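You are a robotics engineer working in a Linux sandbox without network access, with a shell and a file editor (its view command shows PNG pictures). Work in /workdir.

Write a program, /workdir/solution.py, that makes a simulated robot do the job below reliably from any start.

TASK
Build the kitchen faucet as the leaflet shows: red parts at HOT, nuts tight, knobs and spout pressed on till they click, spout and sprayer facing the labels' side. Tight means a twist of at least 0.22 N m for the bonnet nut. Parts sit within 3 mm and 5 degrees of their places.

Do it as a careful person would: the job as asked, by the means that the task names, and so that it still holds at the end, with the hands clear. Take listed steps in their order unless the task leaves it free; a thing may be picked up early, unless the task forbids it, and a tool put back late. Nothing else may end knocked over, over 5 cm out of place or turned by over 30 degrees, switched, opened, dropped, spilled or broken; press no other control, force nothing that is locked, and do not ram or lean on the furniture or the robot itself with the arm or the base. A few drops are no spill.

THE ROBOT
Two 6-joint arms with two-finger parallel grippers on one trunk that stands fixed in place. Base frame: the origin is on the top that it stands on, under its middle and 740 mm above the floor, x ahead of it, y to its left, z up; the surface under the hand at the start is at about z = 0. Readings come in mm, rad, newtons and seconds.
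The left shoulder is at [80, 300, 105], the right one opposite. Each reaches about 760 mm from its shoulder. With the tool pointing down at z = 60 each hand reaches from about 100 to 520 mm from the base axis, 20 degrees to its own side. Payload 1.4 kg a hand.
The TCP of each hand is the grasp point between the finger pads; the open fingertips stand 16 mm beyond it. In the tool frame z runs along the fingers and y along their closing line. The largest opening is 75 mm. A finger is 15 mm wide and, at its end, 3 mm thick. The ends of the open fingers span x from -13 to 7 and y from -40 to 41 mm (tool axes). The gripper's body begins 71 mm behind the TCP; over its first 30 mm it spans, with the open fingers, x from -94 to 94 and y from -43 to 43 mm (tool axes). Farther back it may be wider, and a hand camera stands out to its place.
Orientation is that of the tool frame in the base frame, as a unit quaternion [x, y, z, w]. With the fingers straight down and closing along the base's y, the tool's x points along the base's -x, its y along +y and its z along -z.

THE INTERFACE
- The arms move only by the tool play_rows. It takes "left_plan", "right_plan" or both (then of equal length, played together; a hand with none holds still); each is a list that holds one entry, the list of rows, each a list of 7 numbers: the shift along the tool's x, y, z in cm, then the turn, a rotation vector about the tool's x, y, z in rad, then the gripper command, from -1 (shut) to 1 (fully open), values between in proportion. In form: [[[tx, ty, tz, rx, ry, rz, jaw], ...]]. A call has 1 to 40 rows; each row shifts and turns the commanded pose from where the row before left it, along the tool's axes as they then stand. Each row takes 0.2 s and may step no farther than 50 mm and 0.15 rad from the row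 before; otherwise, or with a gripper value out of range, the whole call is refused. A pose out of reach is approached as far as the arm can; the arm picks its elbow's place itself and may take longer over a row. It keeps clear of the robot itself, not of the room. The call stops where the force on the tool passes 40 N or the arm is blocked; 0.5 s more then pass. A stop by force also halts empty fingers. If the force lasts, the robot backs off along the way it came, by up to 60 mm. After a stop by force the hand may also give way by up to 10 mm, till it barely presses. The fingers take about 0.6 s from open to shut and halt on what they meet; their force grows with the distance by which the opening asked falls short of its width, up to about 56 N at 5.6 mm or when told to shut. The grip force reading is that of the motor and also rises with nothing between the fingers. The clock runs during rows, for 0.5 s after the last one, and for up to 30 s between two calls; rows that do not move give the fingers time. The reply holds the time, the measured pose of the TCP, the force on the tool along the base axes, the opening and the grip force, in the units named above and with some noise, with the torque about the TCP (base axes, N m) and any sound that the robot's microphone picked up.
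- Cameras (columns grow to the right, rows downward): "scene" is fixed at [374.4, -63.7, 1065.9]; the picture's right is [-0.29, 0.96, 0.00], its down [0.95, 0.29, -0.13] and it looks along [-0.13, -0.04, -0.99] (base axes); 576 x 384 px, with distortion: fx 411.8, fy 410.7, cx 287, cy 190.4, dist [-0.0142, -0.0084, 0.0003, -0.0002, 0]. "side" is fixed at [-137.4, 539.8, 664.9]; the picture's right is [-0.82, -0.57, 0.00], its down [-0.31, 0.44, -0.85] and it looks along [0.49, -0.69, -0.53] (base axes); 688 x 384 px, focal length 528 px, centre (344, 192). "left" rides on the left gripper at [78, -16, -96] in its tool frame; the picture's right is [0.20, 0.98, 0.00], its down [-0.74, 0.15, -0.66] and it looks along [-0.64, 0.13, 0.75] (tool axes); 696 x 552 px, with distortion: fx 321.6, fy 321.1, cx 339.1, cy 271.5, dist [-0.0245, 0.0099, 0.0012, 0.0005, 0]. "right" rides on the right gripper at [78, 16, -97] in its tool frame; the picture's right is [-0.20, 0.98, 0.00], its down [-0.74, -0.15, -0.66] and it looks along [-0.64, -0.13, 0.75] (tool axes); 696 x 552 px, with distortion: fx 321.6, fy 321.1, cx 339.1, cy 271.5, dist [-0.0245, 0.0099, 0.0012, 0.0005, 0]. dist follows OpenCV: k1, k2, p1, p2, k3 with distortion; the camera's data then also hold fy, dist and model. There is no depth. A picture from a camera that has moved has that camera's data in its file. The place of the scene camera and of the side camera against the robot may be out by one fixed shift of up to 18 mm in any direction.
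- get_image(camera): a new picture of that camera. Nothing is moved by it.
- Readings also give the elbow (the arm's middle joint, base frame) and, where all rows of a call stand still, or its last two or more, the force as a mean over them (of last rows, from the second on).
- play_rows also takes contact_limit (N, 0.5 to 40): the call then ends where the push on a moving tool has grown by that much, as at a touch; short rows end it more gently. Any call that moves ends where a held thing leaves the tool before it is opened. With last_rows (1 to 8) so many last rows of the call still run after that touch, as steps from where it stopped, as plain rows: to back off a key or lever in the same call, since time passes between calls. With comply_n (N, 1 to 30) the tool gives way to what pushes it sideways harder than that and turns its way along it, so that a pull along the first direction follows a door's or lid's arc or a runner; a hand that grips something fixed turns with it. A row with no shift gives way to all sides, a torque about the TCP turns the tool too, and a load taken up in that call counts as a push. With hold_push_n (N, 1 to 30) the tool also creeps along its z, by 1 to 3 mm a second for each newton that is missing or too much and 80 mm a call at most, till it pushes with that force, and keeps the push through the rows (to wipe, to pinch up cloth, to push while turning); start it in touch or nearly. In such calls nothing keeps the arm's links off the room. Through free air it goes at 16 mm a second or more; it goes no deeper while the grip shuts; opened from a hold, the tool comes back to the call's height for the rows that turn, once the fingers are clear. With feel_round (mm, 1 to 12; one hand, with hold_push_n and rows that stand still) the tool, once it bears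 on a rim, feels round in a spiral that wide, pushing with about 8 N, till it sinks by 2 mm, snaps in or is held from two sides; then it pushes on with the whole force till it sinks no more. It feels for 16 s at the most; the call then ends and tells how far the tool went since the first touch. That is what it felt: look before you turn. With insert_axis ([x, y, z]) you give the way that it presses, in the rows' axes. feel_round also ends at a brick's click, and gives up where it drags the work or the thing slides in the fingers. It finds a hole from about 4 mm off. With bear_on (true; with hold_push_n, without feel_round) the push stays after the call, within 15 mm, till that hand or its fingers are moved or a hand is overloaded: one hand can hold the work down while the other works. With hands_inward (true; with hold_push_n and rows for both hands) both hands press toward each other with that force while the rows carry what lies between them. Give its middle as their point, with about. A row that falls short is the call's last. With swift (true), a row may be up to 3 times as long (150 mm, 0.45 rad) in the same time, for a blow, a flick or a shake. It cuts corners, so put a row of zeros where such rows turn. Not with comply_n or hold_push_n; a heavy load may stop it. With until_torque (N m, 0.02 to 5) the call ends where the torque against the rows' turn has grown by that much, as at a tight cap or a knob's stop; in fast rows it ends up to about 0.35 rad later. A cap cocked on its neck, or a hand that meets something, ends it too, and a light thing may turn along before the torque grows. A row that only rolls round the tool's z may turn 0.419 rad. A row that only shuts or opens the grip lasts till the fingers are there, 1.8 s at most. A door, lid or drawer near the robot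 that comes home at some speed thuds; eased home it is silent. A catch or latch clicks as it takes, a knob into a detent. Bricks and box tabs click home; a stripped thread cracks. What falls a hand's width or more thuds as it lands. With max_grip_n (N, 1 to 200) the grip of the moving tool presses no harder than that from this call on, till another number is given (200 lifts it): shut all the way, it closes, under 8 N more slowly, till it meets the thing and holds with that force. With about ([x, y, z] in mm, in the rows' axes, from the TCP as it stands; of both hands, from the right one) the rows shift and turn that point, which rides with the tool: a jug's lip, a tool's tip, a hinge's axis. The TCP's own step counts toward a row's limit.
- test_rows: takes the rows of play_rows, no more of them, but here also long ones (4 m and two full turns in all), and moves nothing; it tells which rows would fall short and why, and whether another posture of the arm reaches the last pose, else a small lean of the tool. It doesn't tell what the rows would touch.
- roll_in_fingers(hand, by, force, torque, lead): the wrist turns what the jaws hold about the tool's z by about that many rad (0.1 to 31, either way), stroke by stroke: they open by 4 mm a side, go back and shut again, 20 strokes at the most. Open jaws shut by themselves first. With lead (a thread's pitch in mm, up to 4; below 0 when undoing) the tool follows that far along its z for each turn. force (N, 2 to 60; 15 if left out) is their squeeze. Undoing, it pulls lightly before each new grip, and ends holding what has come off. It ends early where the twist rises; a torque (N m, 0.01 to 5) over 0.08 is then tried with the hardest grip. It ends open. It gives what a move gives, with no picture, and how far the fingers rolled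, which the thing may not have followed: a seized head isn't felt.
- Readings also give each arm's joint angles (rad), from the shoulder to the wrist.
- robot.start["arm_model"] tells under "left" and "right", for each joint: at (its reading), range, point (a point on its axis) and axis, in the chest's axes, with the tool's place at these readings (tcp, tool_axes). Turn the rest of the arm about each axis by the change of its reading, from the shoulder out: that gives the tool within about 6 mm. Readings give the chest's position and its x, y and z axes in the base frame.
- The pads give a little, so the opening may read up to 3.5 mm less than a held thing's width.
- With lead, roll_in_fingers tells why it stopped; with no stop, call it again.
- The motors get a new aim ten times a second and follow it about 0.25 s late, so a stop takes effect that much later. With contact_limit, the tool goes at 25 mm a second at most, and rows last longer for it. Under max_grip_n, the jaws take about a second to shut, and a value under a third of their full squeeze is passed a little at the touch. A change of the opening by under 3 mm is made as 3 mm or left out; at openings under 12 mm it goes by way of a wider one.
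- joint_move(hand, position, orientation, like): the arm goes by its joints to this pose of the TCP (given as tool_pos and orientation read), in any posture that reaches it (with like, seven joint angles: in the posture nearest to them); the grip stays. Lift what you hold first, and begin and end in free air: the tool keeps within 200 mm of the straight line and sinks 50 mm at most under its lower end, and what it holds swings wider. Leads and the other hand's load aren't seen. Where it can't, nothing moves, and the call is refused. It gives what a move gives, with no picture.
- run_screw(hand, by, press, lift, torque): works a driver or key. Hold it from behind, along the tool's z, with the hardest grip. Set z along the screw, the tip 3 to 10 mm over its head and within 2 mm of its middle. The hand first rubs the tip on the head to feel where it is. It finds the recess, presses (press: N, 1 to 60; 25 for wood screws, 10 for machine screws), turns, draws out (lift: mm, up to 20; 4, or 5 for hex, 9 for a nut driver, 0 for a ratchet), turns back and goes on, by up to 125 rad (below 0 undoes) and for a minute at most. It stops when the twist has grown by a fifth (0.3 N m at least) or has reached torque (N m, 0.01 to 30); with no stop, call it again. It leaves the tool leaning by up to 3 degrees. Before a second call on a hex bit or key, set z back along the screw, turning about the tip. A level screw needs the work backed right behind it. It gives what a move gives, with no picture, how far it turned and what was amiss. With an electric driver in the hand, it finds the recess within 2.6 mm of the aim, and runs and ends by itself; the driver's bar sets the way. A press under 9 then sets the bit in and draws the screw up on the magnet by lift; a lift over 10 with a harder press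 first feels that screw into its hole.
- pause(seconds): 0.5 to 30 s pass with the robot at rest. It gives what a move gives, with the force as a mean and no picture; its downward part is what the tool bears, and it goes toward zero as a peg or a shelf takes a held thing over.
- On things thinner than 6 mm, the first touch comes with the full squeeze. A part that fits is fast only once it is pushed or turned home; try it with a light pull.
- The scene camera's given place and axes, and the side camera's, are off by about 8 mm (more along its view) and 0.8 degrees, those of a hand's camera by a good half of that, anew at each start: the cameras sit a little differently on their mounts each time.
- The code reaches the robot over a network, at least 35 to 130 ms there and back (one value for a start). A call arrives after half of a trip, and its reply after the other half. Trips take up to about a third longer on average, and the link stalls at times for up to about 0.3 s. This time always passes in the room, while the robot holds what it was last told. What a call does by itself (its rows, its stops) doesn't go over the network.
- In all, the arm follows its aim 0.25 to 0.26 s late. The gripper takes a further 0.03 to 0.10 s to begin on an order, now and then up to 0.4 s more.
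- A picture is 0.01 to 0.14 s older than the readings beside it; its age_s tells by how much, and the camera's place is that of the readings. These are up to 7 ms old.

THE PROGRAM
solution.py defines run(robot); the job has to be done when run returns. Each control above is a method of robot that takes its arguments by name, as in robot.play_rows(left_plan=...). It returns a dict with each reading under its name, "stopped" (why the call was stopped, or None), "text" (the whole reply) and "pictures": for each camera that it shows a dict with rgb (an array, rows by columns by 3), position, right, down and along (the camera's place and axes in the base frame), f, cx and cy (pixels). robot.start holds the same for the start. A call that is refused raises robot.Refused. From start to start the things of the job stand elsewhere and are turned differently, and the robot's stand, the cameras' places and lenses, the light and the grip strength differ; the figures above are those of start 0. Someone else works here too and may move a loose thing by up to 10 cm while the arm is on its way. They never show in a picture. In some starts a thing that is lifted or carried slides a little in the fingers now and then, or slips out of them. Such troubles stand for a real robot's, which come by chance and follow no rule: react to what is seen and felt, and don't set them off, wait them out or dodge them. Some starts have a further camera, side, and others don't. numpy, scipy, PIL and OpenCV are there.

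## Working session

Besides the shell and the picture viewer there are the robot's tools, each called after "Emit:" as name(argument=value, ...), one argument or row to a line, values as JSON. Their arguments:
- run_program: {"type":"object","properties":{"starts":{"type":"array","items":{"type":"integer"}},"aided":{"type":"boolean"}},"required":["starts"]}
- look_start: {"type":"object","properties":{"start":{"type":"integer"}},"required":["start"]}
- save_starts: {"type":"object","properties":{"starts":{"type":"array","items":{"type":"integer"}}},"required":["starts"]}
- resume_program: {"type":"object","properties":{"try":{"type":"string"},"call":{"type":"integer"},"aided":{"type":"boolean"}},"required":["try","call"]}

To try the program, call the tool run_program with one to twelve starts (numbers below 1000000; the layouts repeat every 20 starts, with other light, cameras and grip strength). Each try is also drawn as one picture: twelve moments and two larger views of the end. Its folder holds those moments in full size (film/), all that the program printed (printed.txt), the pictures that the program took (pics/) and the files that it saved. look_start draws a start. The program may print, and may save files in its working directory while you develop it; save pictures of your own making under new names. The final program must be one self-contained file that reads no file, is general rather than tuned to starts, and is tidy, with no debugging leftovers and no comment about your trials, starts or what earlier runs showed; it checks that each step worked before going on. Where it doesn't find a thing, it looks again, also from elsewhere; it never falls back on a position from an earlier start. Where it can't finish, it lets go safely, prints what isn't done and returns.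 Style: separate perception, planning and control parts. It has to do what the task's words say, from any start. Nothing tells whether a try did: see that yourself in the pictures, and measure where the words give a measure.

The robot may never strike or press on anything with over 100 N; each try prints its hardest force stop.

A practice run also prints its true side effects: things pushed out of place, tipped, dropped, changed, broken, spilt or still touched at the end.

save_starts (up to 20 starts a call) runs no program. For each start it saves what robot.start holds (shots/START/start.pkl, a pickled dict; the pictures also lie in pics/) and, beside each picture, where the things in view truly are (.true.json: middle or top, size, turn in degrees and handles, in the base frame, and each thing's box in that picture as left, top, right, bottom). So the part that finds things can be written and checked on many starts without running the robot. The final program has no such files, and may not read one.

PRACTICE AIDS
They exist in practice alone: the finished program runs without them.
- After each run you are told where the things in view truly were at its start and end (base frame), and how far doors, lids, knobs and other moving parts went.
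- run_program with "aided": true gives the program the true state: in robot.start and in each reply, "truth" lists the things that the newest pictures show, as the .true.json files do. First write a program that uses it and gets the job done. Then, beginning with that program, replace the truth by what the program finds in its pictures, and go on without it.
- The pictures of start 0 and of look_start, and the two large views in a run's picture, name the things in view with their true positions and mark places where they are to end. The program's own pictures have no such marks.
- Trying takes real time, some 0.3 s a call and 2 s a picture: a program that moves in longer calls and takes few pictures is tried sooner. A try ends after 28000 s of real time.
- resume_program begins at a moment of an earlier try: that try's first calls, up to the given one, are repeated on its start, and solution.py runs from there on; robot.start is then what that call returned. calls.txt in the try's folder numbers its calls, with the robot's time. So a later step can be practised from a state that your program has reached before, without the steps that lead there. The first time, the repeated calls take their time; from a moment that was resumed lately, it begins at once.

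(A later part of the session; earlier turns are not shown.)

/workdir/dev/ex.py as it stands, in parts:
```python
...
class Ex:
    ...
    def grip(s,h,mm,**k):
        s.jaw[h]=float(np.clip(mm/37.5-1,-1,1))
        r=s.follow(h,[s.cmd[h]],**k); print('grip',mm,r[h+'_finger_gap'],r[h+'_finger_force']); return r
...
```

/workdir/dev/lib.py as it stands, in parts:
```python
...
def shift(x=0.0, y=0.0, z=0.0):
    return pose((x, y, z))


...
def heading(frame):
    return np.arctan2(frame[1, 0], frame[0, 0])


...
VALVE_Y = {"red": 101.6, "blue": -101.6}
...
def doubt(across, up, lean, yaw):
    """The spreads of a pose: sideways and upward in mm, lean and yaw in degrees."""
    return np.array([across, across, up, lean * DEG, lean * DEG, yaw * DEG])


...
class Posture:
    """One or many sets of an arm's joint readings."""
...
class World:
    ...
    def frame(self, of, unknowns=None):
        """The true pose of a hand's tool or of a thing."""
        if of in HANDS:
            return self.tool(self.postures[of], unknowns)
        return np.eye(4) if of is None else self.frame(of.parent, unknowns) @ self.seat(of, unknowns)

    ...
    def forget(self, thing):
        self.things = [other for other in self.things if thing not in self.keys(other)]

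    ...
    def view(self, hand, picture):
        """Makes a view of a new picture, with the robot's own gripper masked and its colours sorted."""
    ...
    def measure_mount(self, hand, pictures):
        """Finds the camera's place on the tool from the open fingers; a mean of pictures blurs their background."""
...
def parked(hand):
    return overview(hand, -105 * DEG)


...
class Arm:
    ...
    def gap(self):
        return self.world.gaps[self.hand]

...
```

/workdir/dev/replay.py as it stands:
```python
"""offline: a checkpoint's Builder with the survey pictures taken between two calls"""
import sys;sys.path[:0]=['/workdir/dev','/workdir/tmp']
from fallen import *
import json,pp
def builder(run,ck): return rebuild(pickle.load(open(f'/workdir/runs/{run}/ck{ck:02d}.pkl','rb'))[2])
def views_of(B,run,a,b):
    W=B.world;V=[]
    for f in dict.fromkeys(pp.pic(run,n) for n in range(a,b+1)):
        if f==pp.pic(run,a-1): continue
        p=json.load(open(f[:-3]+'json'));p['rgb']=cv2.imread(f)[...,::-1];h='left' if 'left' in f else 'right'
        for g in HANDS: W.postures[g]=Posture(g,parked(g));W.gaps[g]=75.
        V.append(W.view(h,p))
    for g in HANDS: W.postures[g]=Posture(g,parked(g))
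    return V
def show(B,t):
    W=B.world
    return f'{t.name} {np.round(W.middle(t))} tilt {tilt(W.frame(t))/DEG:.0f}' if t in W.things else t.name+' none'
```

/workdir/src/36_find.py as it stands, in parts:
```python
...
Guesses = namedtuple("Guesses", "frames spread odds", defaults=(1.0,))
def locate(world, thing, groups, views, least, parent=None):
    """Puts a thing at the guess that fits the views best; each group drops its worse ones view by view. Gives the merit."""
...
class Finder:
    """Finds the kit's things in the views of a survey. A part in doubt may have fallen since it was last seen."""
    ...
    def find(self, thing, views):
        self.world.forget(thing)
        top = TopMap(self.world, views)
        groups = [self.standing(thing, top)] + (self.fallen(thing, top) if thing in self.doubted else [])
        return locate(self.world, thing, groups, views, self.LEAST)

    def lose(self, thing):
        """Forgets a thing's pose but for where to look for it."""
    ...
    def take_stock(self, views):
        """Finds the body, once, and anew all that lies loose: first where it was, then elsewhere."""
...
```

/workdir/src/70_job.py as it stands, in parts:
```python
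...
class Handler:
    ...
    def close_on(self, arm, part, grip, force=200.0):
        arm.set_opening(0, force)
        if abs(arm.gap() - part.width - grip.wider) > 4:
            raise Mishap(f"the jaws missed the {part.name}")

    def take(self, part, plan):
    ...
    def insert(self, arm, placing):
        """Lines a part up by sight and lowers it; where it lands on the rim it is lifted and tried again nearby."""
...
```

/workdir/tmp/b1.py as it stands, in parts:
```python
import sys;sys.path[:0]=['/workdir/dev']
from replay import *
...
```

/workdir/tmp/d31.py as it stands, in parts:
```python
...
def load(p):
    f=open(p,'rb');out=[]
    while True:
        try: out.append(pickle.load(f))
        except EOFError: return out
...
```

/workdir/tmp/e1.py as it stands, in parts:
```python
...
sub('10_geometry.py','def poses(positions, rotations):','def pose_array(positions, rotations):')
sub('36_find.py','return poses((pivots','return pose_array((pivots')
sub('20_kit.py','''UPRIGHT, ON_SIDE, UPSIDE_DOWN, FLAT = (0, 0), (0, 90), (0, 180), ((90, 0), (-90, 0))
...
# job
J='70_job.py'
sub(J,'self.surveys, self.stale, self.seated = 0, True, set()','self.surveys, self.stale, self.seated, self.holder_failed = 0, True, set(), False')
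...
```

View /workdir/tmp/a.png

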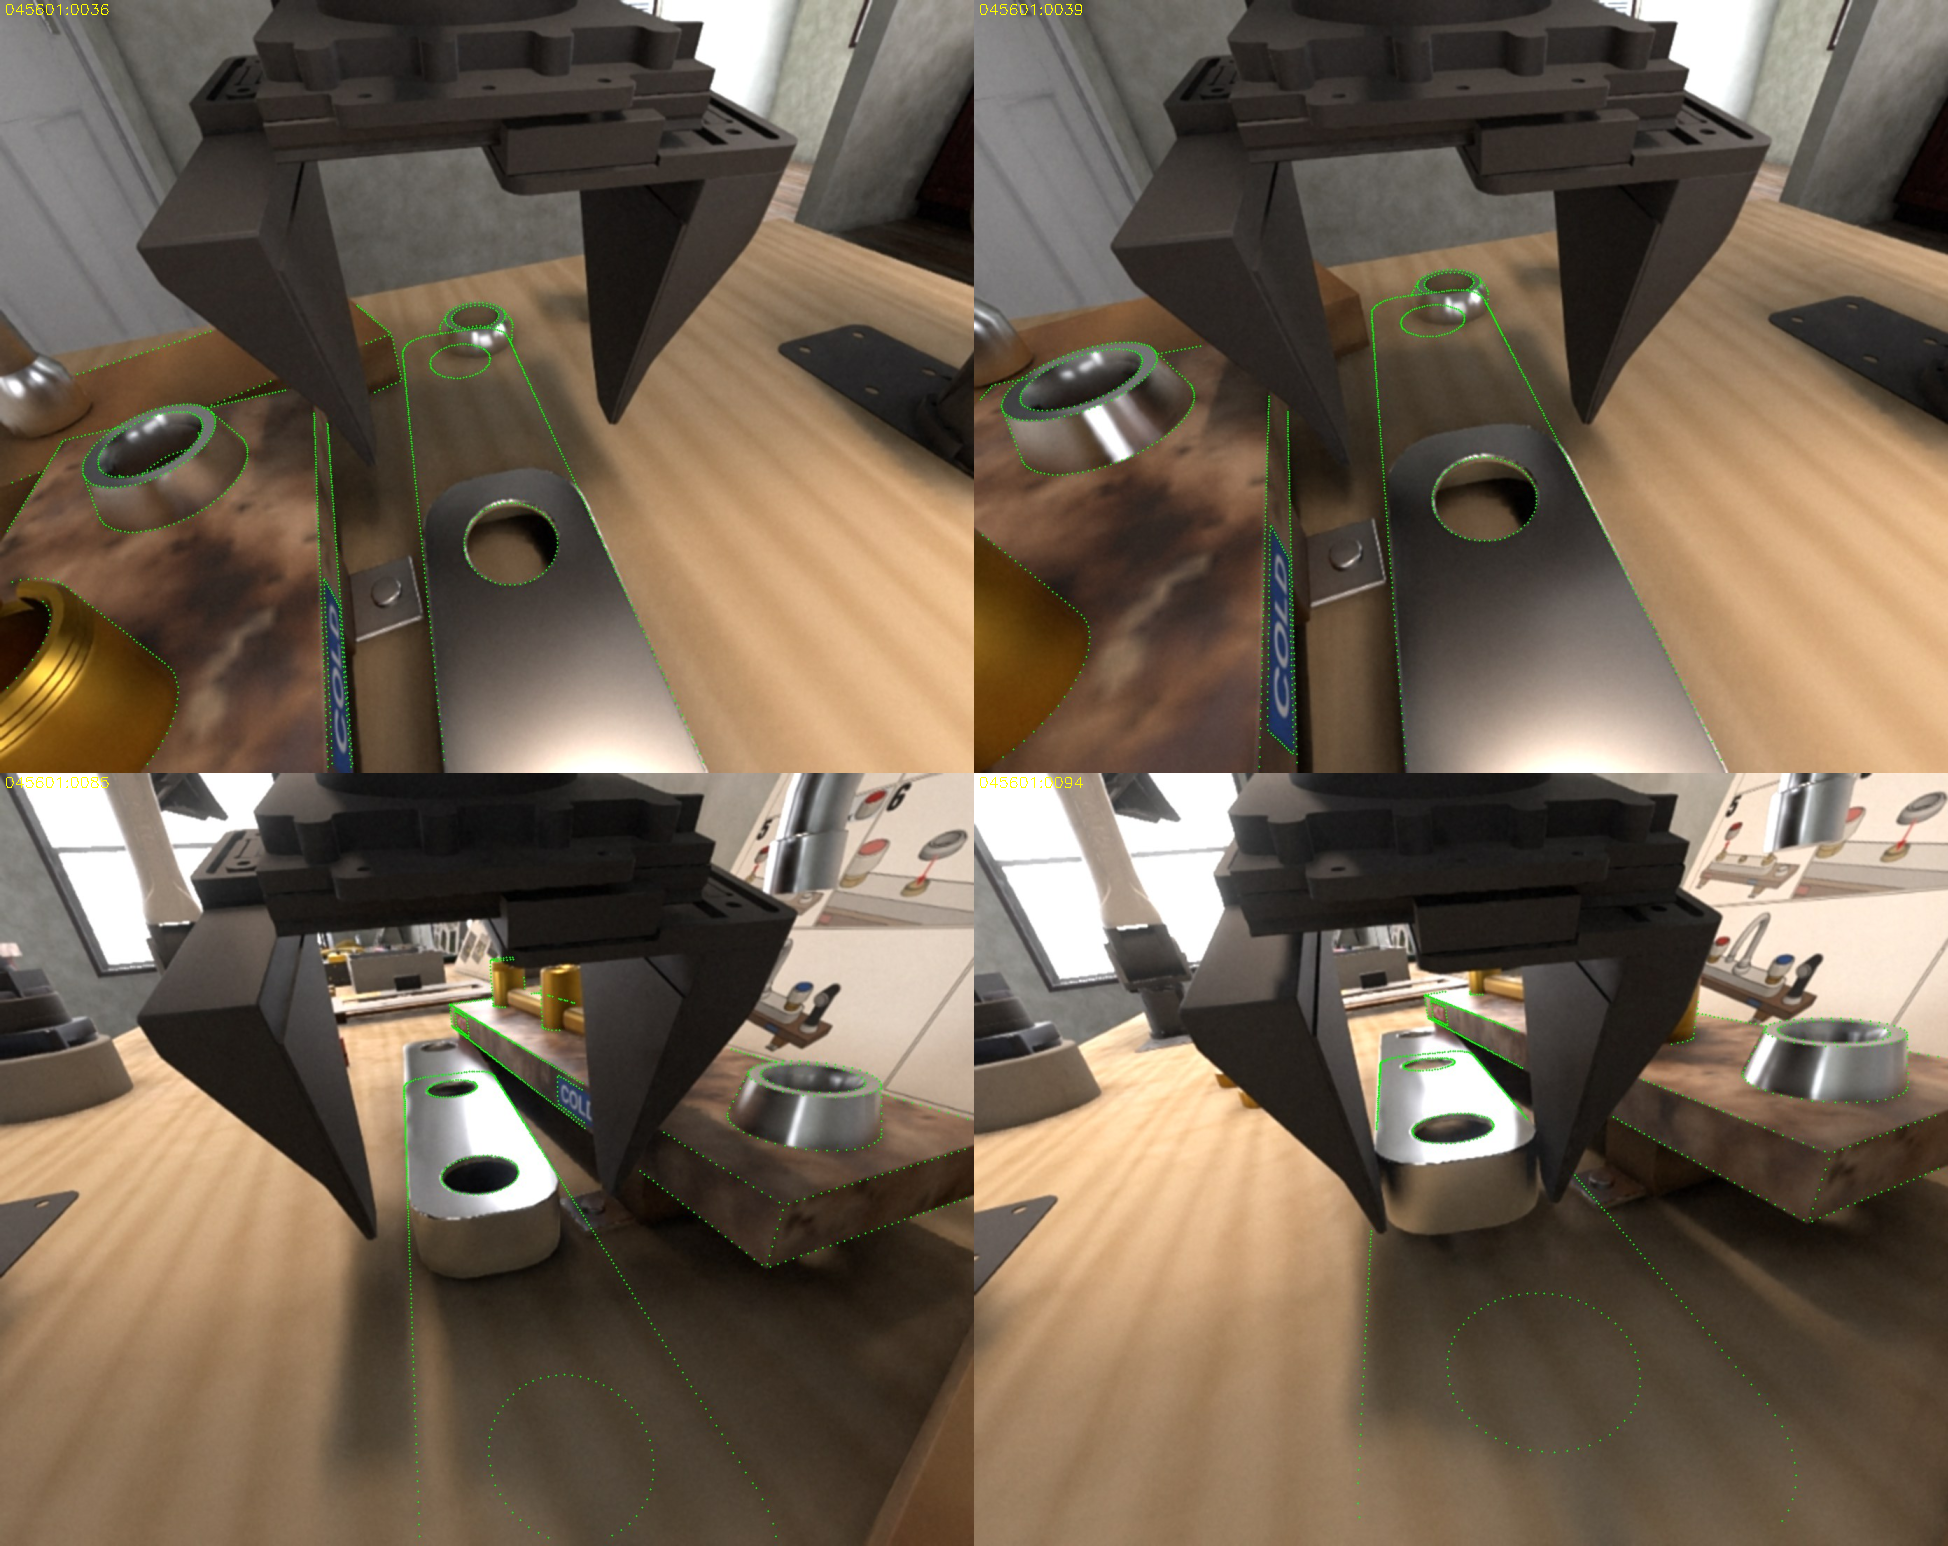

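```bash
cd /workdir && cp -r src tmp/src_ctx12
python3 - <<'E'
import sys;sys.path.insert(0,'dev');from ed import sub
sub('36_find.py','''        return locate(self.world, thing, groups, views, self.LEAST)

''','''        merit = locate(self.world, thing, groups, views, self.LEAST)
        return self.tell_holes_apart(thing, views) if merit and thing is self.kit.plate else merit

    def tell_holes_apart(self, plate, views):
        """A plate also fits fairly well when one of its holes is taken for the next."""
        frames = [self.world.frame(plate) @ shift(y=y) for y in (0, *VALVE_Y.values())]
        spread = doubt(6, 0.05, 0.05, 3) + (plate in self.doubted) * doubt(0, 3, 3, 0)
        return locate(self.world, plate, [Guesses(frames, spread)], views, self.LEAST)

''')
sub('70_job.py','''        if abs(arm.gap() - part.width - grip.wider) > 4:
''','''        if abs(arm.gap() - part.width - grip.wider) > 4:
            self.finder.doubted |= {part} - self.seated
''')
E
python3 build.py; cat > tmp/b2.py <<'E'
import sys;sys.path[:0]=['/workdir/dev']
from replay import *
import time,lib
o=lib.locate
def loc(*a,**k):
    r=o(*a,**k);print('  locate',a[1].name,round(r,2),show(B,a[1]));return r
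lib.locate=loc
for run in sys.argv[1:]:
    B=builder(run,1);W,K=B.world,B.kit
    V=views_of(B,run,1,33);W.forget(K.plate);t0=time.time()
    print(run,len(V));B.finder.find(K.plate,V);print('%.0fs'%(time.time()-t0))
E
OMP_NUM_THREADS=1 python3 tmp/b2.py 045_start601 045_start603 045_start608 045_start604 045_start606 045_start619
```

```text
045_start601 14
  locate deck plate 0.68 deck plate [ 293. -222.   12.] tilt 0
  locate deck plate 0.68 deck plate [ 293. -221.   12.] tilt 0
2s
045_start603 14
  locate deck plate 0.63 deck plate [182. -93.  12.] tilt 0
  locate deck plate 0.63 deck plate [182. -93.  12.] tilt 0
2s
045_start608 14
  locate deck plate 0.72 deck plate [245. -22.  12.] tilt 0
  locate deck plate 0.74 deck plate [245. -22.  12.] tilt 0
2s
045_start604 14
  locate deck plate 0.63 deck plate [ 185. -127.   12.] tilt 0
  locate deck plate 0.63 deck plate [ 185. -128.   12.] tilt 0
2s
045_start606 14
  locate deck plate 0.67 deck plate [253. -89.  12.] tilt 0
  locate deck plate 0.67 deck plate [253. -89.  12.] tilt 0
2s
045_start619 14
  locate deck plate 0.6 deck plate [ 270. -189.   12.] tilt 0
  locate deck plate 0.59 deck plate [ 270. -189.   12.] tilt 0
2s
```

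```bash
cd /workdir && cat > tmp/b3.py <<'E'
import sys;sys.path[:0]=['/workdir/dev']
from replay import *
import time,lib
o=lib.locate
def loc(*a,**k):
    r=o(*a,**k);print('  locate',a[1].name,round(r,2),show(B,a[1]),[len(g.frames) for g in a[2]])
    if a[1].name=='deck plate': print([tuple(np.round(f[:2,3]).tolist())+(round(heading(f)/DEG),) for f in a[2][0].frames])
    return r
lib.locate=loc
for run in sys.argv[1:]:
    B=builder(run,0);W,K=B.world,B.kit
    files=list(dict.fromkeys(pp.pic(run,n) for n in range(1,34)));V=[]
    files=[f for f in files if '000_' not in f]
    for h in HANDS:
        ps=[]
        for f in files:
            if h in f.split('/')[-1]:
                p=json.load(open(f[:-3]+'json'));p['rgb']=cv2.imread(f)[...,::-1];ps.append(p)
        for g in HANDS: W.postures[g]=Posture(g,parked(g));W.gaps[g]=75.
        W.measure_mount(h,ps)
        V+=[W.view(h,p) for p in ps]
    for g in HANDS: W.postures[g]=Posture(g,parked(g))
    print(run,len(V));B.finder.take_stock(V)
E
OMP_NUM_THREADS=1 python3 tmp/b3.py 045_start601; sed -n 1,75p src/36_find.py
```

```text
045_start601 15
  locate body 0.58 body [ 363. -236.   39.] tilt 0 [6]
  locate body 0.66 body [ 375. -226.   39.] tilt 0 [6]
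  locate red knob 0.82 red knob [451. -20.  18.] tilt 0 [5]
  locate blue knob 0.87 blue knob [531.  82.  18.] tilt 0 [5]
  locate bonnet nut 0.89 bonnet nut [170. -47.   6.] tilt 0 [5]
  locate bonnet nut 0.86 bonnet nut [ 191. -116.    6.] tilt 0 [5]
  locate holder 0.62 holder [ 388. -462.   15.] tilt 0 [5]
  locate spout 0.76 spout [ 422. -387.   99.] tilt 1 [8]
  locate deck plate 0.68 deck plate [ 293. -224.   12.] tilt 0 [14]
[(312.0, 192.0, 87), (444.0, 232.0, 0), (248.0, 232.0, 0), (348.0, 296.0, 91), (292.0, -236.0, 174), (284.0, -324.0, 174), (356.0, 192.0, 91), (392.0, 292.0, 87), (288.0, -280.0, 174), (400.0, 192.0, 91), (280.0, 300.0, 87), (252.0, 188.0, 91), (212.0, 176.0, 99), (292.0, -176.0, 0)]
  locate deck plate 0.68 deck plate [ 293. -224.   12.] tilt 0 [3]
[(293.0, -224.0, 173), (280.0, -324.0, 173), (306.0, -123.0, 173)]
  locate red cartridge 0.63 red cartridge [228. -36.  27.] tilt 0 [5]
  locate blue cartridge 0.58 blue cartridge [173. 101.  27.] tilt 0 [5]
  locate side sprayer 0.61 side sprayer [ 165. -469.   59.] tilt 0 [24]
  locate spout ring 0.54 spout ring [ 245. -481.    7.] tilt 0 [14]


# ======================================================================================
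# Perception: finding things on the table
# ======================================================================================

@functools.cache
def probes_of(shape, rest):
    """For a shape that lies in a given way: points of each colour seen from above, of the air and table beside it."""
    rest = resting(shape, rest)
    skin = carry(rest, shape.skin(4.0))
    spacing, low, high = np.clip(shape.radius / 30, 1.0, 3.0), skin.min(0), skin.max(0)
    axes = [np.arange(a - 1, b + 1, spacing) for a, b in zip(low, high)]
    grid = lattice(axes).reshape(-1, len(axes[2]), 3)
    depths = np.array([shape.distance(carry(inverse(rest), grid), 1.0, colour) for colour in shape.colours])
    tops = np.max((depths < 0) * np.arange(1, len(axes[2]) + 1), 2)
    on_top = (tops == tops.max(0)) & (tops > 0)
    probes = {}
    for colour, depth, columns in zip(shape.colours, depths, on_top):
        if columns.sum() > 0.1 * on_top.sum():
            deep = grid[columns][depth[columns] < 0.6 * max(depth[columns].min(), -5)]
            probes[colour] = scattered(deep[::1 + len(deep) // 2000], 20)
    ground = lattice([np.arange(a - 12, b + 12, 3.0) for a, b in zip(low[:2], high[:2])] + [[0.0]])
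    room, nearest = cKDTree(skin[:, :2]).query(ground[:, :2])
    beside = (room > 6) & (room < 10)
    air = scattered(np.c_[ground[beside, :2], skin[nearest[beside], 2]], 24)
    return {**probes, "not " + shape.colours[on_top.sum(1).argmax()]: air, "table": scattered(ground[beside], 24)}


class TopMap:
    """The colours of some views, laid onto level planes over the table. Known things are left out."""
    CELL, CORNER, COUNTS, BORDER = 4.0, np.array([-40.0, -740.0]), (200, 330), 64
    PLACES = (lattice([np.arange(n) for n in COUNTS]) * CELL + CORNER).reshape(*COUNTS, 2)

    def __init__(self, world, views, left_out=None):
        self.views, self.pixels, self.layers = views, {}, {}
        for view in views:
            view.camera = world.camera(view.posture)
        self.masks = [world.unexplained(view, left_out) for view in views]

    def samples(self, colour, height):
        """For each view the likeness to a colour at a plane's cells, and which of them it shows."""
        if height not in self.pixels:
            places = np.dstack([self.PLACES, np.full(self.COUNTS, height)]).astype(np.float32)
            self.pixels = {kept: self.pixels[kept] for kept in list(self.pixels)[-3:]}
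            self.pixels[height] = [view.project(places).astype(np.float16) for view in self.views]
        return [(sample(view.colours[colour], pixels) / np.float32(255), sample(mask, pixels) > 0)
                for view, mask, pixels in zip(self.views, self.masks, self.pixels[height])]

    def layer(self, colour, height):
        key = colour, 12.0 * round(height / 12)
        if key not in self.layers:
            total, count = 0.03, 0.2
            for likeness, shown in self.samples(colour.split()[-1], key[1]):
                total, count = total + shown * (1 - likeness if " " in colour else likeness), count + shown
            self.layers[key] = np.pad((total / count).astype(np.float32), self.BORDER)
        return self.layers[key]

    def agreement(self, probes, rotation):
        """For each cell, how well the colours fit a thing that stands there with this rotation."""
        total = np.zeros(self.COUNTS, np.float32)
        for colour, points in probes.items():
            points, share = points @ rotation.T, np.zeros(self.COUNTS, np.float32)
            for (i, j), height in zip(np.round(points[:, :2] / self.CELL).astype(int) + self.BORDER, points[:, 2]):
                share += self.layer(colour, height)[i:i + self.COUNTS[0], j:j + self.COUNTS[1]]
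            total += np.log(share / len(points) + (0.3 if colour == "table" else 0.03))
        return np.exp(total / len(probes))

    def candidates(self, thing, rest, allowed, count, floor=0.0):
        """The likeliest poses of a thing that lies in a given way on the table, or on something level so far above it."""
        probes = {colour: points + (colour != "table") * floor * UP for colour, points in probes_of(thing.shape, rest).items()}
        reach = max(np.linalg.norm(points[:, :2], axis=1).max() for points in probes.values())
        yaws = np.arange(0, thing.period(rest) or DEG, np.clip(10 / reach, 4 * DEG, 30 * DEG))
        merits = np.array([self.agreement(probes, turn((0, 0, yaw))) for yaw in yaws]) * allowed
        best, found = merits.max(0), []
```

```bash
cd /workdir && python3 - <<'E'
import sys;sys.path.insert(0,'dev');from ed import sub
sub('36_find.py','''self.tell_holes_apart(thing, views) if''','''self.find_ends(thing, views) if''')
sub('36_find.py','''    def tell_holes_apart(self, plate, views):
        """A plate also fits fairly well when one of its holes is taken for the next."""
        frames = [self.world.frame(plate) @ shift(y=y) for y in (0, *VALVE_Y.values())]
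''','''    def find_ends(self, plate, views):
        """A plate also fits fairly well when shifted along its length, above all from one hole to the next."""
        frames = [self.world.frame(plate) @ shift(y=y) for y in np.linspace(*VALVE_Y.values(), 9)]
''')
E
python3 build.py; grep -n "VALVE_Y =" -A1 src/20_kit.py; OMP_NUM_THREADS=1 python3 tmp/b3.py 045_start601 | grep -A1 plate; cat solution.py
```

```text
8:VALVE_Y = {"red": 101.6, "blue": -101.6}
9-GUIDE_Y = -172.1
  locate deck plate 0.68 deck plate [ 293. -224.   12.] tilt 0 [14]
[(312.0, 192.0, 87), (444.0, 232.0, 0), (248.0, 232.0, 0), (348.0, 296.0, 91), (292.0, -236.0, 174), (284.0, -324.0, 174), (356.0, 192.0, 91), (392.0, 292.0, 87), (288.0, -280.0, 174), (400.0, 192.0, 91), (280.0, 300.0, 87), (252.0, 188.0, 91), (212.0, 176.0, 99), (292.0, -176.0, 0)]
  locate deck plate 0.7 deck plate [ 293. -225.   12.] tilt 0 [9]
[(280.0, -324.0, 173), (283.0, -299.0, 173), (287.0, -274.0, 173), (290.0, -249.0, 173), (293.0, -224.0, 173), (297.0, -198.0, 173), (300.0, -173.0, 173), (303.0, -148.0, 173), (306.0, -123.0, 173)]
import sys; sys.path.insert(0,'/workdir/dev')
from dbg import *
def run(robot):
    drive(robot)
```

Emit:
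run_program(
  starts=[639,640,642,645,647,649],
)

```text
start 639: the program ran to its end; ended at 893 s after 502 calls; force stops 0; side effects: none; picture: runs/046_start639/film.png
truly, at the start (base frame, mm): deck plate middle [271.0, -187.0, 13.0], turned -96.0 degrees; red cartridge middle [156.0, -175.0, 27.0], turned -41.0 degrees; blue cartridge middle [175.0, -54.0, 27.0], turned 123.0 degrees; spout ring middle [151.0, -301.0, 8.0], turned 90.0 degrees; side sprayer middle [178.0, -443.0, 66.0], turned -55.0 degrees; bonnet nut middle [171.0, 19.0, 6.0], turned -28.0 degrees; red knob middle [423.0, -21.0, 19.0], turned -102.0 degrees; bonnet nut middle [165.0, 99.0, 6.0], turned 177.0 degrees; blue knob middle [538.0, 32.0, 19.0], turned 58.0 degrees; spout middle [308.0, -431.0, 101.0], turned 155.0 degrees; panel cover middle [345.0, 245.0, 30.0], turned -180.0 degrees; cover rest middle [345.0, 245.0, 9.0], turned -90.0 degrees; faucet leaflet middle [571.0, -295.0, 133.0], turned -93.0 degrees; parts holder middle [232.0, -463.0, 15.0], turned -115.0 degrees; panel leaflet middle [614.0, 520.0, 133.0], turned -90.0 degrees
truly, at the end (base frame, mm): deck plate middle [375.0, -195.0, 58.0], turned -90.0 degrees; red cartridge middle [375.0, -94.0, 80.0], turned -93.0 degrees; blue cartridge middle [375.0, -297.0, 80.0], turned 88.0 degrees; spout ring middle [375.0, -194.0, 78.0], turned -135.0 degrees; side sprayer middle [369.0, -368.0, 89.0], turned -90.0 degrees; bonnet nut middle [375.0, -297.0, 77.0], turned 149.0 degrees; red knob middle [375.0, -94.0, 107.0], turned -100.0 degrees; bonnet nut middle [375.0, -93.0, 77.0], turned -127.0 degrees; blue knob middle [375.0, -297.0, 107.0], turned 10.0 degrees; spout middle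 [316.0, -195.0, 149.0], turned -90.0 degrees; parts holder middle [232.0, -463.0, 15.0], turned -115.0 degrees
DONE surveys 1 |

start 640: the program ran to its end; ended at 934 s after 544 calls; force stops 0; side effects: none; picture: runs/046_start640/film.png
truly, at the start (base frame, mm): deck plate middle [219.0, -155.0, 13.0], turned 130.0 degrees; red cartridge middle [63.0, -55.0, 27.0], turned 13.0 degrees; blue cartridge middle [349.0, 22.0, 27.0], turned -97.0 degrees; spout ring middle [233.0, -355.0, 8.0], turned -36.0 degrees; side sprayer middle [457.0, -458.0, 60.0], turned 77.0 degrees; bonnet nut middle [249.0, 62.0, 6.0], turned -86.0 degrees; red knob middle [441.0, -144.0, 19.0], turned -178.0 degrees; bonnet nut middle [363.0, 127.0, 6.0], turned -76.0 degrees; blue knob middle [452.0, 14.0, 19.0], turned 61.0 degrees; spout middle [352.0, -420.0, 101.0], turned 162.0 degrees; panel cover middle [345.0, 245.0, 30.0], turned -180.0 degrees; cover rest middle [345.0, 245.0, 9.0], turned -90.0 degrees; faucet leaflet middle [615.0, -228.0, 133.0], turned -91.0 degrees; parts holder middle [281.0, -461.0, 15.0], turned -108.0 degrees; panel leaflet middle [614.0, 520.0, 133.0], turned -90.0 degrees
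truly, at the end (base frame, mm): deck plate middle [374.0, -196.0, 58.0], turned 90.0 degrees; red cartridge middle [375.0, -93.0, 80.0], turned -93.0 degrees; blue cartridge middle [375.0, -296.0, 80.0], turned -93.0 degrees; spout ring middle [375.0, -195.0, 78.0], turned -6.0 degrees; side sprayer middle [369.0, -367.0, 89.0], turned -90.0 degrees; bonnet nut middle [375.0, -297.0, 77.0], turned -165.0 degrees; red knob middle [375.0, -93.0, 107.0], turned -147.0 degrees; bonnet nut middle [375.0, -93.0, 77.0], turned -89.0 degrees; blue knob middle [375.0, -296.0, 107.0], turned 76.0 degrees; spout middle [316.0, -195.0, 149.0], turned -90.0 degrees; parts holder middle [284.0, -459.0, 15.0], turned -110.0 degrees
DONE surveys 1 |

start 642: the program ran to its end; ended at 1473 s after 743 calls; force stops 0; side effects: none; picture: runs/046_start642/film.png
truly, at the start (base frame, mm): deck plate middle [207.0, -86.0, 13.0], turned -91.0 degrees; red cartridge middle [272.0, -175.0, 27.0], turned -4.0 degrees; blue cartridge middle [500.0, 38.0, 27.0], turned 62.0 degrees; spout ring middle [228.0, -394.0, 8.0], turned -53.0 degrees; side sprayer middle [329.0, -431.0, 60.0], turned -169.0 degrees; bonnet nut middle [83.0, 9.0, 6.0], turned -129.0 degrees; red knob middle [444.0, 139.0, 19.0], turned -117.0 degrees; bonnet nut middle [220.0, 124.0, 6.0], turned -86.0 degrees; blue knob middle [573.0, 193.0, 19.0], turned 135.0 degrees; spout middle [429.0, -284.0, 101.0], turned 175.0 degrees; panel cover middle [345.0, 345.0, 30.0], turned -180.0 degrees; parts holder middle [369.0, -340.0, 15.0], turned -95.0 degrees; cover rest middle [345.0, 345.0, 9.0], turned -90.0 degrees; faucet leaflet middle [595.0, -216.0, 133.0], turned -85.0 degrees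; panel leaflet middle [614.0, 620.0, 133.0], turned -90.0 degrees
truly, at the end (base frame, mm): deck plate middle [374.0, -94.0, 58.0], turned -90.0 degrees; red cartridge middle [375.0, 7.0, 80.0], turned -93.0 degrees; blue cartridge middle [375.0, -196.0, 80.0], turned 87.0 degrees; spout ring middle [375.0, -95.0, 78.0], turned 37.0 degrees; side sprayer middle [370.0, -267.0, 89.0], turned -90.0 degrees; bonnet nut middle [375.0, -197.0, 77.0], turned 131.0 degrees; red knob middle [375.0, 7.0, 107.0], turned -56.0 degrees; bonnet nut middle [375.0, 7.0, 77.0], turned -131.0 degrees; blue knob middle [375.0, -196.0, 107.0], turned 88.0 degrees; spout middle [316.0, -95.0, 149.0], turned -90.0 degrees; panel cover middle [345.0, 345.0, 30.0], turned -180.0 degrees
DONE surveys 4 | seat red cartridge: a pose is out of reach | seat bonnet nut: stopped in row 5 (right hand): the held thing left the tool; the commanded pose is now the me | seat bonnet nut: stopped in row 9 (right hand): the held thing left the tool; the commanded pose is now the me

start 645: the program ran to its end; ended at 965 s after 514 calls; force stops 0; side effects: none; picture: runs/046_start645/film.png
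truly, at the start (base frame, mm): deck plate middle [257.0, -130.0, 13.0], turned 96.0 degrees; red cartridge middle [160.0, -85.0, 27.0], turned -21.0 degrees; blue cartridge middle [165.0, 91.0, 27.0], turned 167.0 degrees; spout ring middle [171.0, -237.0, 8.0], turned -164.0 degrees; side sprayer middle [247.0, -362.0, 60.0], turned -85.0 degrees; bonnet nut middle [239.0, 185.0, 6.0], turned -120.0 degrees; red knob middle [356.0, 99.0, 19.0], turned 84.0 degrees; bonnet nut middle [84.0, 109.0, 6.0], turned 65.0 degrees; blue knob middle [278.0, 96.0, 19.0], turned 105.0 degrees; spout middle [451.0, -342.0, 100.0], turned 177.0 degrees; panel cover middle [345.0, 345.0, 30.0], turned -180.0 degrees; cover rest middle [345.0, 345.0, 9.0], turned -90.0 degrees; parts holder middle [392.0, -400.0, 15.0], turned -93.0 degrees; faucet leaflet middle [594.0, -23.0, 133.0], turned -86.0 degrees; panel leaflet middle [614.0, 620.0, 133.0], turned -90.0 degrees
truly, at the end (base frame, mm): deck plate middle [375.0, -94.0, 58.0], turned 90.0 degrees; red cartridge middle [375.0, 6.0, 80.0], turned 87.0 degrees; blue cartridge middle [375.0, -197.0, 80.0], turned 87.0 degrees; spout ring middle [375.0, -95.0, 78.0], turned -59.0 degrees; side sprayer middle [370.0, -267.0, 89.0], turned -90.0 degrees; bonnet nut middle [375.0, 7.0, 77.0], turned -167.0 degrees; red knob middle [375.0, 6.0, 107.0], turned 127.0 degrees; bonnet nut middle [375.0, -197.0, 77.0], turned 5.0 degrees; blue knob middle [375.0, -197.0, 107.0], turned 14.0 degrees; spout middle [316.0, -95.0, 149.0], turned -90.0 degrees
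DONE surveys 1 |

start 647: the program ran to its end; ended at 911 s after 515 calls; force stops 0; side effects: none; picture: runs/046_start647/film.png
truly, at the start (base frame, mm): deck plate middle [230.0, -209.0, 13.0], turned 64.0 degrees; red cartridge middle [431.0, -298.0, 27.0], turned 175.0 degrees; blue cartridge middle [162.0, 53.0, 27.0], turned -27.0 degrees; spout ring middle [73.0, -462.0, 8.0], turned -96.0 degrees; side sprayer middle [424.0, -627.0, 60.0], turned -159.0 degrees; bonnet nut middle [109.0, -97.0, 6.0], turned 112.0 degrees; red knob middle [355.0, -42.0, 19.0], turned -84.0 degrees; bonnet nut middle [266.0, -2.0, 6.0], turned 82.0 degrees; blue knob middle [491.0, -58.0, 19.0], turned 115.0 degrees; spout middle [374.0, -484.0, 101.0], turned 173.0 degrees; panel cover middle [345.0, 145.0, 30.0], turned -180.0 degrees; cover rest middle [345.0, 145.0, 9.0], turned -90.0 degrees; faucet leaflet middle [614.0, -325.0, 133.0], turned -90.0 degrees; panel leaflet middle [614.0, 420.0, 133.0], turned -90.0 degrees; parts holder middle [312.0, -537.0, 15.0], turned -97.0 degrees
truly, at the end (base frame, mm): deck plate middle [374.0, -294.0, 58.0], turned -90.0 degrees; red cartridge middle [375.0, -194.0, 80.0], turned -93.0 degrees; blue cartridge middle [375.0, -396.0, 80.0], turned -92.0 degrees; spout ring middle [375.0, -295.0, 78.0], turned -110.0 degrees; side sprayer middle [370.0, -468.0, 89.0], turned -89.0 degrees; bonnet nut middle [375.0, -397.0, 77.0], turned -92.0 degrees; red knob middle [375.0, -194.0, 107.0], turned -54.0 degrees; blue knob middle [375.0, -396.0, 107.0], turned 25.0 degrees; spout middle [316.0, -296.0, 149.0], turned -89.0 degrees; parts holder middle [312.0, -538.0, 15.0], turned -98.0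 degrees
DONE surveys 1 |

start 649: the program ran to its end; ended at 1343 s after 738 calls; force stops 0; side effects: none; picture: runs/046_start649/film.png
truly, at the start (base frame, mm): deck plate middle [252.0, -92.0, 13.0], turned -86.0 degrees; red cartridge middle [142.0, 152.0, 27.0], turned 33.0 degrees; blue cartridge middle [140.0, -129.0, 27.0], turned 132.0 degrees; spout ring middle [148.0, -210.0, 8.0], turned -169.0 degrees; side sprayer middle [247.0, -361.0, 60.0], turned 171.0 degrees; bonnet nut middle [259.0, 83.0, 6.0], turned -98.0 degrees; red knob middle [372.0, 122.0, 19.0], turned 8.0 degrees; bonnet nut middle [486.0, 163.0, 6.0], turned 136.0 degrees; blue knob middle [516.0, 240.0, 19.0], turned 180.0 degrees; spout middle [346.0, -284.0, 100.0], turned 157.0 degrees; panel cover middle [345.0, 345.0, 30.0], turned -180.0 degrees; cover rest middle [345.0, 345.0, 9.0], turned -90.0 degrees; faucet leaflet middle [559.0, -182.0, 133.0], turned -95.0 degrees; parts holder middle [272.0, -318.0, 15.0], turned -114.0 degrees; panel leaflet middle [614.0, 620.0, 133.0], turned -90.0 degrees
truly, at the end (base frame, mm): deck plate middle [375.0, -96.0, 58.0], turned -89.0 degrees; red cartridge middle [375.0, 6.0, 80.0], turned -93.0 degrees; blue cartridge middle [375.0, -197.0, 80.0], turned -93.0 degrees; spout ring middle [375.0, -94.0, 78.0], turned -94.0 degrees; side sprayer middle [370.0, -267.0, 89.0], turned -90.0 degrees; bonnet nut middle [375.0, -197.0, 77.0], turned -136.0 degrees; red knob middle [375.0, 6.0, 107.0], turned 60.0 degrees; bonnet nut middle [375.0, 7.0, 77.0], turned -169.0 degrees; blue knob middle [375.0, -197.0, 107.0], turned 105.0 degrees; spout middle [316.0, -96.0, 149.0], turned -89.0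 degrees; parts holder middle [271.0, -318.0, 15.0], turned -114.0 degrees; panel cover middle [345.0, 345.0, 30.0], turned -180.0 degrees
DONE surveys 3 | tighten bonnet nut: stopped in row 30 (left hand): the held thing left the tool; the commanded pose is now the
```

```bash
cd /workdir; grep -n '!!' runs/046_start642/log.txt runs/046_start649/log.txt | cut -c1-200; grep STEP runs/046_start649/log.txt | tr '\n' ';'; echo; ./lg 046_start642 55 125 | cut -c1-200
```

```text
runs/046_start642/log.txt:35:[70 140s] !! seat red cartridge: a pose is out of reach
runs/046_start642/log.txt:104:[151 247s] !! seat bonnet nut: stopped in row 5 (right hand): the held thing left the tool; the commanded pose is now the measured one
runs/046_start642/log.txt:179:[280 568s] !! seat bonnet nut: the bonnet nut is not where it was
runs/046_start642/log.txt:203:[337 718s] !! seat bonnet nut: stopped in row 9 (right hand): the held thing left the tool; the commanded pose is now the measured one
runs/046_start649/log.txt:243:[402 796s] !! tighten bonnet nut: stopped in row 30 (left hand): the held thing left the tool; the commanded pose is now the measured one
[0 0s] STEP 0 seat deck plate;[61 123s] STEP 1 seat red cartridge;[103 205s] STEP 2 seat blue cartridge;[130 246s] STEP 3 seat bonnet nut;[200 360s] STEP 4 tighten bonnet nut;[264 523s] STEP 5 seat bonnet nut;[292 561s] STEP 6 tighten bonnet nut;[466 901s] STEP 7 seat red knob;[498 960s] STEP 8 press red knob;[517 982s] STEP 9 seat blue knob;[546 1022s] STEP 10 press blue knob;[567 1062s] STEP 11 seat spout ring;[599 1107s] STEP 12 seat spout;[628 1153s] STEP 13 face spout;[686 1254s] STEP 14 press spout;[709 1282s] STEP 15 face spout;[709 1282s] STEP 16 seat side sprayer;[737 1335s] STEP 17 face side sprayer;
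59 left deck plate [1.3 0.3 0.4 0.1]
59 STEP 1 seat red cartridge
65 felt [-0.6 0.2 -0.3] [-0.1 -0.3 0.0] F [-1.0, 0.2, 0.3]
65 reached red cartridge right cost 0.6 pitch 20 head 88 lean 20 [2.3 -0.0 49.8] goal None miss [-0.6 0.2 -0.3]
66 gap 10.5 55.3
70 !! seat red cartridge: a pose is out of reach
75 felt [1.4 -0.5 1.8] [0.3 -0.4 -0.6] F [-0.4, -0.8, 0.7]
75 down red cartridge [240.0 -20.0 0.0] tilt 0 is 1 pitch 18
86 felt [-0.8 -0.6 -0.1] [0.2 -0.2 0.0] F [-0.1, -0.4, 0.4]
86 reached red cartridge right cost 0.5 pitch 20 head 45 lean 20 [-2.3 0.0 49.8] goal None miss [-0.8 -0.6 -0.1]
87 gap 10.5 54.7
101 felt [0.1 -0.1 4.4] [0.2 -0.5 0.1] F [1.2, 0.8, 4.3]
102 entered red cartridge [0.7 0.4 2.8] -> [0.2 0.3 3.1]
103 stroke 18 rows -> True turned -0.7 F [1.7, 2.0, 5.1] T [-0.08, -0.02, 0.0] gap 10.5
104 felt [0.2 -0.4 2.4] [-0.0 -0.3 -0.2] F [0.1, -0.2, 1.5]
105 entered red cartridge [-0.2 0.3 0.5] -> [-0.1 0.2 0.4]
105 down red cartridge [375.6 8.3 52.6] tilt 0 is 0 pitch 19
110 left red cartridge [0.3 -0.0 0.2 -0.1]
110 STEP 2 seat blue cartridge
120 felt [-0.8 0.5 -1.4] [0.1 -0.2 0.0] F [1.9, 0.7, 0.4]
120 reached blue cartridge right cost 1.3 pitch 46 head -13 lean 46 [-4.7 -1.2 48.2] goal None miss [-0.8 0.5 -1.4]
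121 gap 10.8 55.1
```

```bash
cd /workdir && sed -n 28,38p runs/046_start642/log.txt | cut -c1-220; echo; ./lg 046_start649 290 470 | cut -c1-170; grep -n "stroke" runs/046_start649/log.txt | awk -F'[][ ]' '$2>=290' | cut -c1-140 | tail -45
```

```text
[64 130s]    see r body 0.76/0.4 0.5mm 0.2d; red cartridge 0.75/1.0 0.3mm 0.1d; red cartridge 0.76/1.0 0.3mm 4.9d
[65 132s]   felt [-0.6 0.2 -0.3] [-0.1 -0.3 0.0] F [-1.0, 0.2, 0.3]
[65 132s]  reached red cartridge right cost 0.6 pitch 20 head 88 lean 20 [2.3 -0.0 49.8] goal None miss [-0.6 0.2 -0.3]
[66 133s]   gap 10.5 55.3
[68 135s]    see r red cartridge 0.81/0.7 1.9mm 2.0d; red cartridge 0.83/0.7 2.0mm 2.3d; body 0.83/0.3 0.9mm 0.1d
[68 135s]   route r [30, 25]
[70 140s]    see r red cartridge 0.77/0.7 0.2mm 0.3d; red cartridge 0.80/0.7 0.6mm 1.0d; red cartridge 0.86/0.7 0.0mm 0.1d; body 0.73/0.4 0.9mm 0.3d; deck plate 0.57/0.7 1.0mm 0.3d; blue cartridge 0.72/1.0 0.6mm 0.0d
[70 140s] !! seat red cartridge: a pose is out of reach
[71 142s]   bear 0 moved [0.0 0.0 0.0] [0.0 0.0 0.0] F [-0.1, -1.2, -0.1] T [0.02, -0.02, 0.03]
[71 142s]   route r [22]
[73 145s]    see r red cartridge 0.79/0.7 0.1mm 0.1d; red cartridge 0.80/0.7 0.3mm 0.3d; body 0.83/0.2 0.7mm 0.1d; deck plate 0.64/0.4 0.1mm 0.1d; bonnet nut 0.85/1.0 0.2mm 0.0d

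292 left bonnet nut [0.2 0.5 0.2 0.0]
292 STEP 6 tighten bonnet nut
309 felt [0.3 0.9 -1.9] [0.0 -0.0 0.0] F [1.2, 1.2, -0.1]
309 reached bonnet nut left cost 4.3 pitch 46 head -30 lean 46 [-7.3 4.2 18.2] goal -1.0471975511965979 miss [0.3 0.9 -1.9]
310 gap 34.1 21.8
311 stroke 10 rows -> True turned -59.5 F [-3.4, 3.8, -0.3] T [-0.06, -0.02, 0.1] gap 34.1
315 gap 34.1 21.9
316 stroke 10 rows -> True turned -59.8 F [1.5, -1.7, 2.7] T [0.04, -0.01, 0.08] gap 33.8
320 gap 33.8 21.5
321 stroke 10 rows -> True turned -59.7 F [-0.9, 0.0, 0.5] T [0.04, 0.03, 0.07] gap 33.8
325 gap 33.8 21.6
326 stroke 10 rows -> True turned -59.6 F [-0.3, -0.6, 1.0] T [0.04, 0.03, 0.06] gap 33.5
330 gap 33.5 22.0
331 stroke 10 rows -> True turned -59.6 F [-4.4, 4.0, 1.0] T [-0.09, -0.09, 0.06] gap 33.5
335 gap 33.2 21.6
336 stroke 10 rows -> True turned -59.5 F [-2.9, 2.5, -0.3] T [0.0, -0.07, 0.07] gap 33.2
340 gap 33.5 21.3
341 stroke 10 rows -> True turned -59.3 F [-2.8, 1.6, -0.1] T [-0.07, -0.07, 0.09] gap 33.5
345 gap 33.2 21.5
346 stroke 10 rows -> True turned -59.6 F [-3.1, 3.2, -0.8] T [-0.07, -0.09, 0.1] gap 33.2
350 gap 33.2 22.3
351 stroke 10 rows -> True turned -59.5 F [0.7, 0.2, 0.7] T [0.01, 0.08, 0.07] gap 33.2
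355 gap 33.5 22.1
356 stroke 10 rows -> True turned -59.6 F [-2.8, 2.7, -0.8] T [-0.05, -0.03, 0.05] gap 33.5
360 gap 33.2 21.2
361 stroke 10 rows -> True turned -59.7 F [-4.5, 4.0, -0.2] T [-0.05, -0.07, 0.05] gap 33.2
365 gap 33.2 20.9
366 stroke 10 rows -> True turned -59.3 F [-2.0, 2.0, -0.2] T [-0.04, -0.11, 0.01] gap 33.2
370 gap 33.2 21.5
371 stroke 10 rows -> True turned -59.5 F [-4.5, 4.8, 0.6] T [-0.01, -0.06, 0.06] gap 33.2
375 gap 32.9 22.2
376 stroke 10 rows -> True turned -59.9 F [-2.8, 2.9, 0.3] T [0.0, -0.03, 0.06] gap 32.9
380 gap 33.2 21.7
381 stroke 10 rows -> True turned -59.7 F [-3.3, 3.7, 0.6] T [-0.06, -0.1, 0.07] gap 33.2
385 gap 32.9 21.1
386 stroke 10 rows -> True turned -59.4 F [-3.1, 2.9, -1.1] T [0.03, -0.01, 0.06] gap 32.9
390 gap 32.9 20.8
391 stroke 10 rows -> True turned -59.6 F [-3.2, 2.7, 0.9] T [-0.07, -0.04, 0.08] gap 32.9
395 gap 32.9 22.0
396 >> row 10 (left): the torque grew by the amount asked
396 stroke 10 rows -> False turned -49.2 F [2.0, -2.8, 2.6] T [0.0, 0.02, -0.08] gap 32.9
401 gap 33.8 56.7
402 >> row 30 (left): the held thing left the tool
402 !! tighten bonnet nut: row 30 (left): the held thing left the tool
449 felt [0.2 0.7 0.9] [0.3 -0.4 0.1] F [-0.5, 0.0, 0.5]
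449 reached bonnet nut right cost 4.6 pitch 15 head 135 lean -15 [-2.1 2.1 19.7] goal -1.0471975511965979 miss [0.2 0.7 0.9]
450 gap 34.4 22.0
451 >> row 2 (right): the torque grew by the amount asked
451 stroke 10 rows -> False turned -2.6 F [2.4, 1.3, 1.1] T [-0.04, 0.03, -0.04] gap 34.1
456 gap 33.8 56.4
457 >> row 14 (right): the torque grew by the amount asked
457 stroke 36 rows -> False turned -16.5 F [-1.8, 0.7, 0.6] T [0.05, -0.17, 0.03] gap 32.9
466 left bonnet nut [0.1 0.3 0.2 0.0]
466 STEP 7 seat red knob
187:[311 607s]   stroke 10 rows -> True turned -59.5 F [-3.4, 3.8, -0.3] T [-0.06, -0.02, 0.1] gap 34.1
190:[316 617s]   stroke 10 rows -> True turned -59.8 F [1.5, -1.7, 2.7] T [0.04, -0.01, 0.08] gap 33.8
193:[321 628s]   stroke 10 rows -> True turned -59.7 F [-0.9, 0.0, 0.5] T [0.04, 0.03, 0.07] gap 33.8
196:[326 637s]   stroke 10 rows -> True turned -59.6 F [-0.3, -0.6, 1.0] T [0.04, 0.03, 0.06] gap 33.5
199:[331 646s]   stroke 10 rows -> True turned -59.6 F [-4.4, 4.0, 1.0] T [-0.09, -0.09, 0.06] gap 33.5
202:[336 656s]   stroke 10 rows -> True turned -59.5 F [-2.9, 2.5, -0.3] T [0.0, -0.07, 0.07] gap 33.2
205:[341 666s]   stroke 10 rows -> True turned -59.3 F [-2.8, 1.6, -0.1] T [-0.07, -0.07, 0.09] gap 33.5
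208:[346 676s]   stroke 10 rows -> True turned -59.6 F [-3.1, 3.2, -0.8] T [-0.07, -0.09, 0.1] gap 33.2
211:[351 687s]   stroke 10 rows -> True turned -59.5 F [0.7, 0.2, 0.7] T [0.01, 0.08, 0.07] gap 33.2
214:[356 697s]   stroke 10 rows -> True turned -59.6 F [-2.8, 2.7, -0.8] T [-0.05, -0.03, 0.05] gap 33.5
217:[361 707s]   stroke 10 rows -> True turned -59.7 F [-4.5, 4.0, -0.2] T [-0.05, -0.07, 0.05] gap 33.2
220:[366 718s]   stroke 10 rows -> True turned -59.3 F [-2.0, 2.0, -0.2] T [-0.04, -0.11, 0.01] gap 33.2
223:[371 728s]   stroke 10 rows -> True turned -59.5 F [-4.5, 4.8, 0.6] T [-0.01, -0.06, 0.06] gap 33.2
226:[376 738s]   stroke 10 rows -> True turned -59.9 F [-2.8, 2.9, 0.3] T [0.0, -0.03, 0.06] gap 32.9
229:[381 749s]   stroke 10 rows -> True turned -59.7 F [-3.3, 3.7, 0.6] T [-0.06, -0.1, 0.07] gap 33.2
232:[386 759s]   stroke 10 rows -> True turned -59.4 F [-3.1, 2.9, -1.1] T [0.03, -0.01, 0.06] gap 32.9
235:[391 769s]   stroke 10 rows -> True turned -59.6 F [-3.2, 2.7, 0.9] T [-0.07, -0.04, 0.08] gap 32.9
239:[396 779s]   stroke 10 rows -> False turned -49.2 F [2.0, -2.8, 2.6] T [0.0, 0.02, -0.08] gap 32.9
258:[451 883s]   stroke 10 rows -> False turned -2.6 F [2.4, 1.3, 1.1] T [-0.04, 0.03, -0.04] gap 34.1
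262:[457 892s]   stroke 36 rows -> False turned -16.5 F [-1.8, 0.7, 0.6] T [0.05, -0.17, 0.03] gap 32.9
```

```bash
cd /workdir && sed -n '/def better_yaw/,$p' src/34_world.py; ./crop 2 0.6 300 200 1100 900 046_start642 64 68 70 73
```

```text
    def better_yaw(self, view, thing):
        """Tries all yaws of a thing whose yaw shows only in small features. Tells whether another one was taken."""
        anchor, yaws, merits = thing.anchor, np.arange(0, thing.symmetry, 6 * DEG), []
        for yaw in yaws:
            thing.anchor = anchor @ spin(z=yaw)
            outline = self.outline(view, thing, self.belief.mean)
            merits.append(outline.boldness(self.belief.mean) if outline else 0.0)
        better = max(merits) > merits[0] + 3
        thing.anchor = anchor @ spin(z=yaws[np.argmax(merits)]) if better else anchor
        return better

    def measure_mount(self, hand, pictures):
        """Finds the camera's place on the tool from the open fingers; a mean of pictures blurs their background."""
        blend = dict(pictures[0], rgb=np.mean([picture["rgb"] for picture in pictures], 0))
        outline = Outline(View(blend, None, np.eye(4)), *finger_edges(hand, FULL_GAP),
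                          lambda x: inverse(self.mount(hand, x)), self.belief.mean,
                          self.belief.columns([(hand, "camera")]))
        self.belief.mean, self.belief.covariance = self.belief.fit([outline], (2, 2), self.best_fit(outline, {}, 6))
        return outline.support(self.belief.mean)
```

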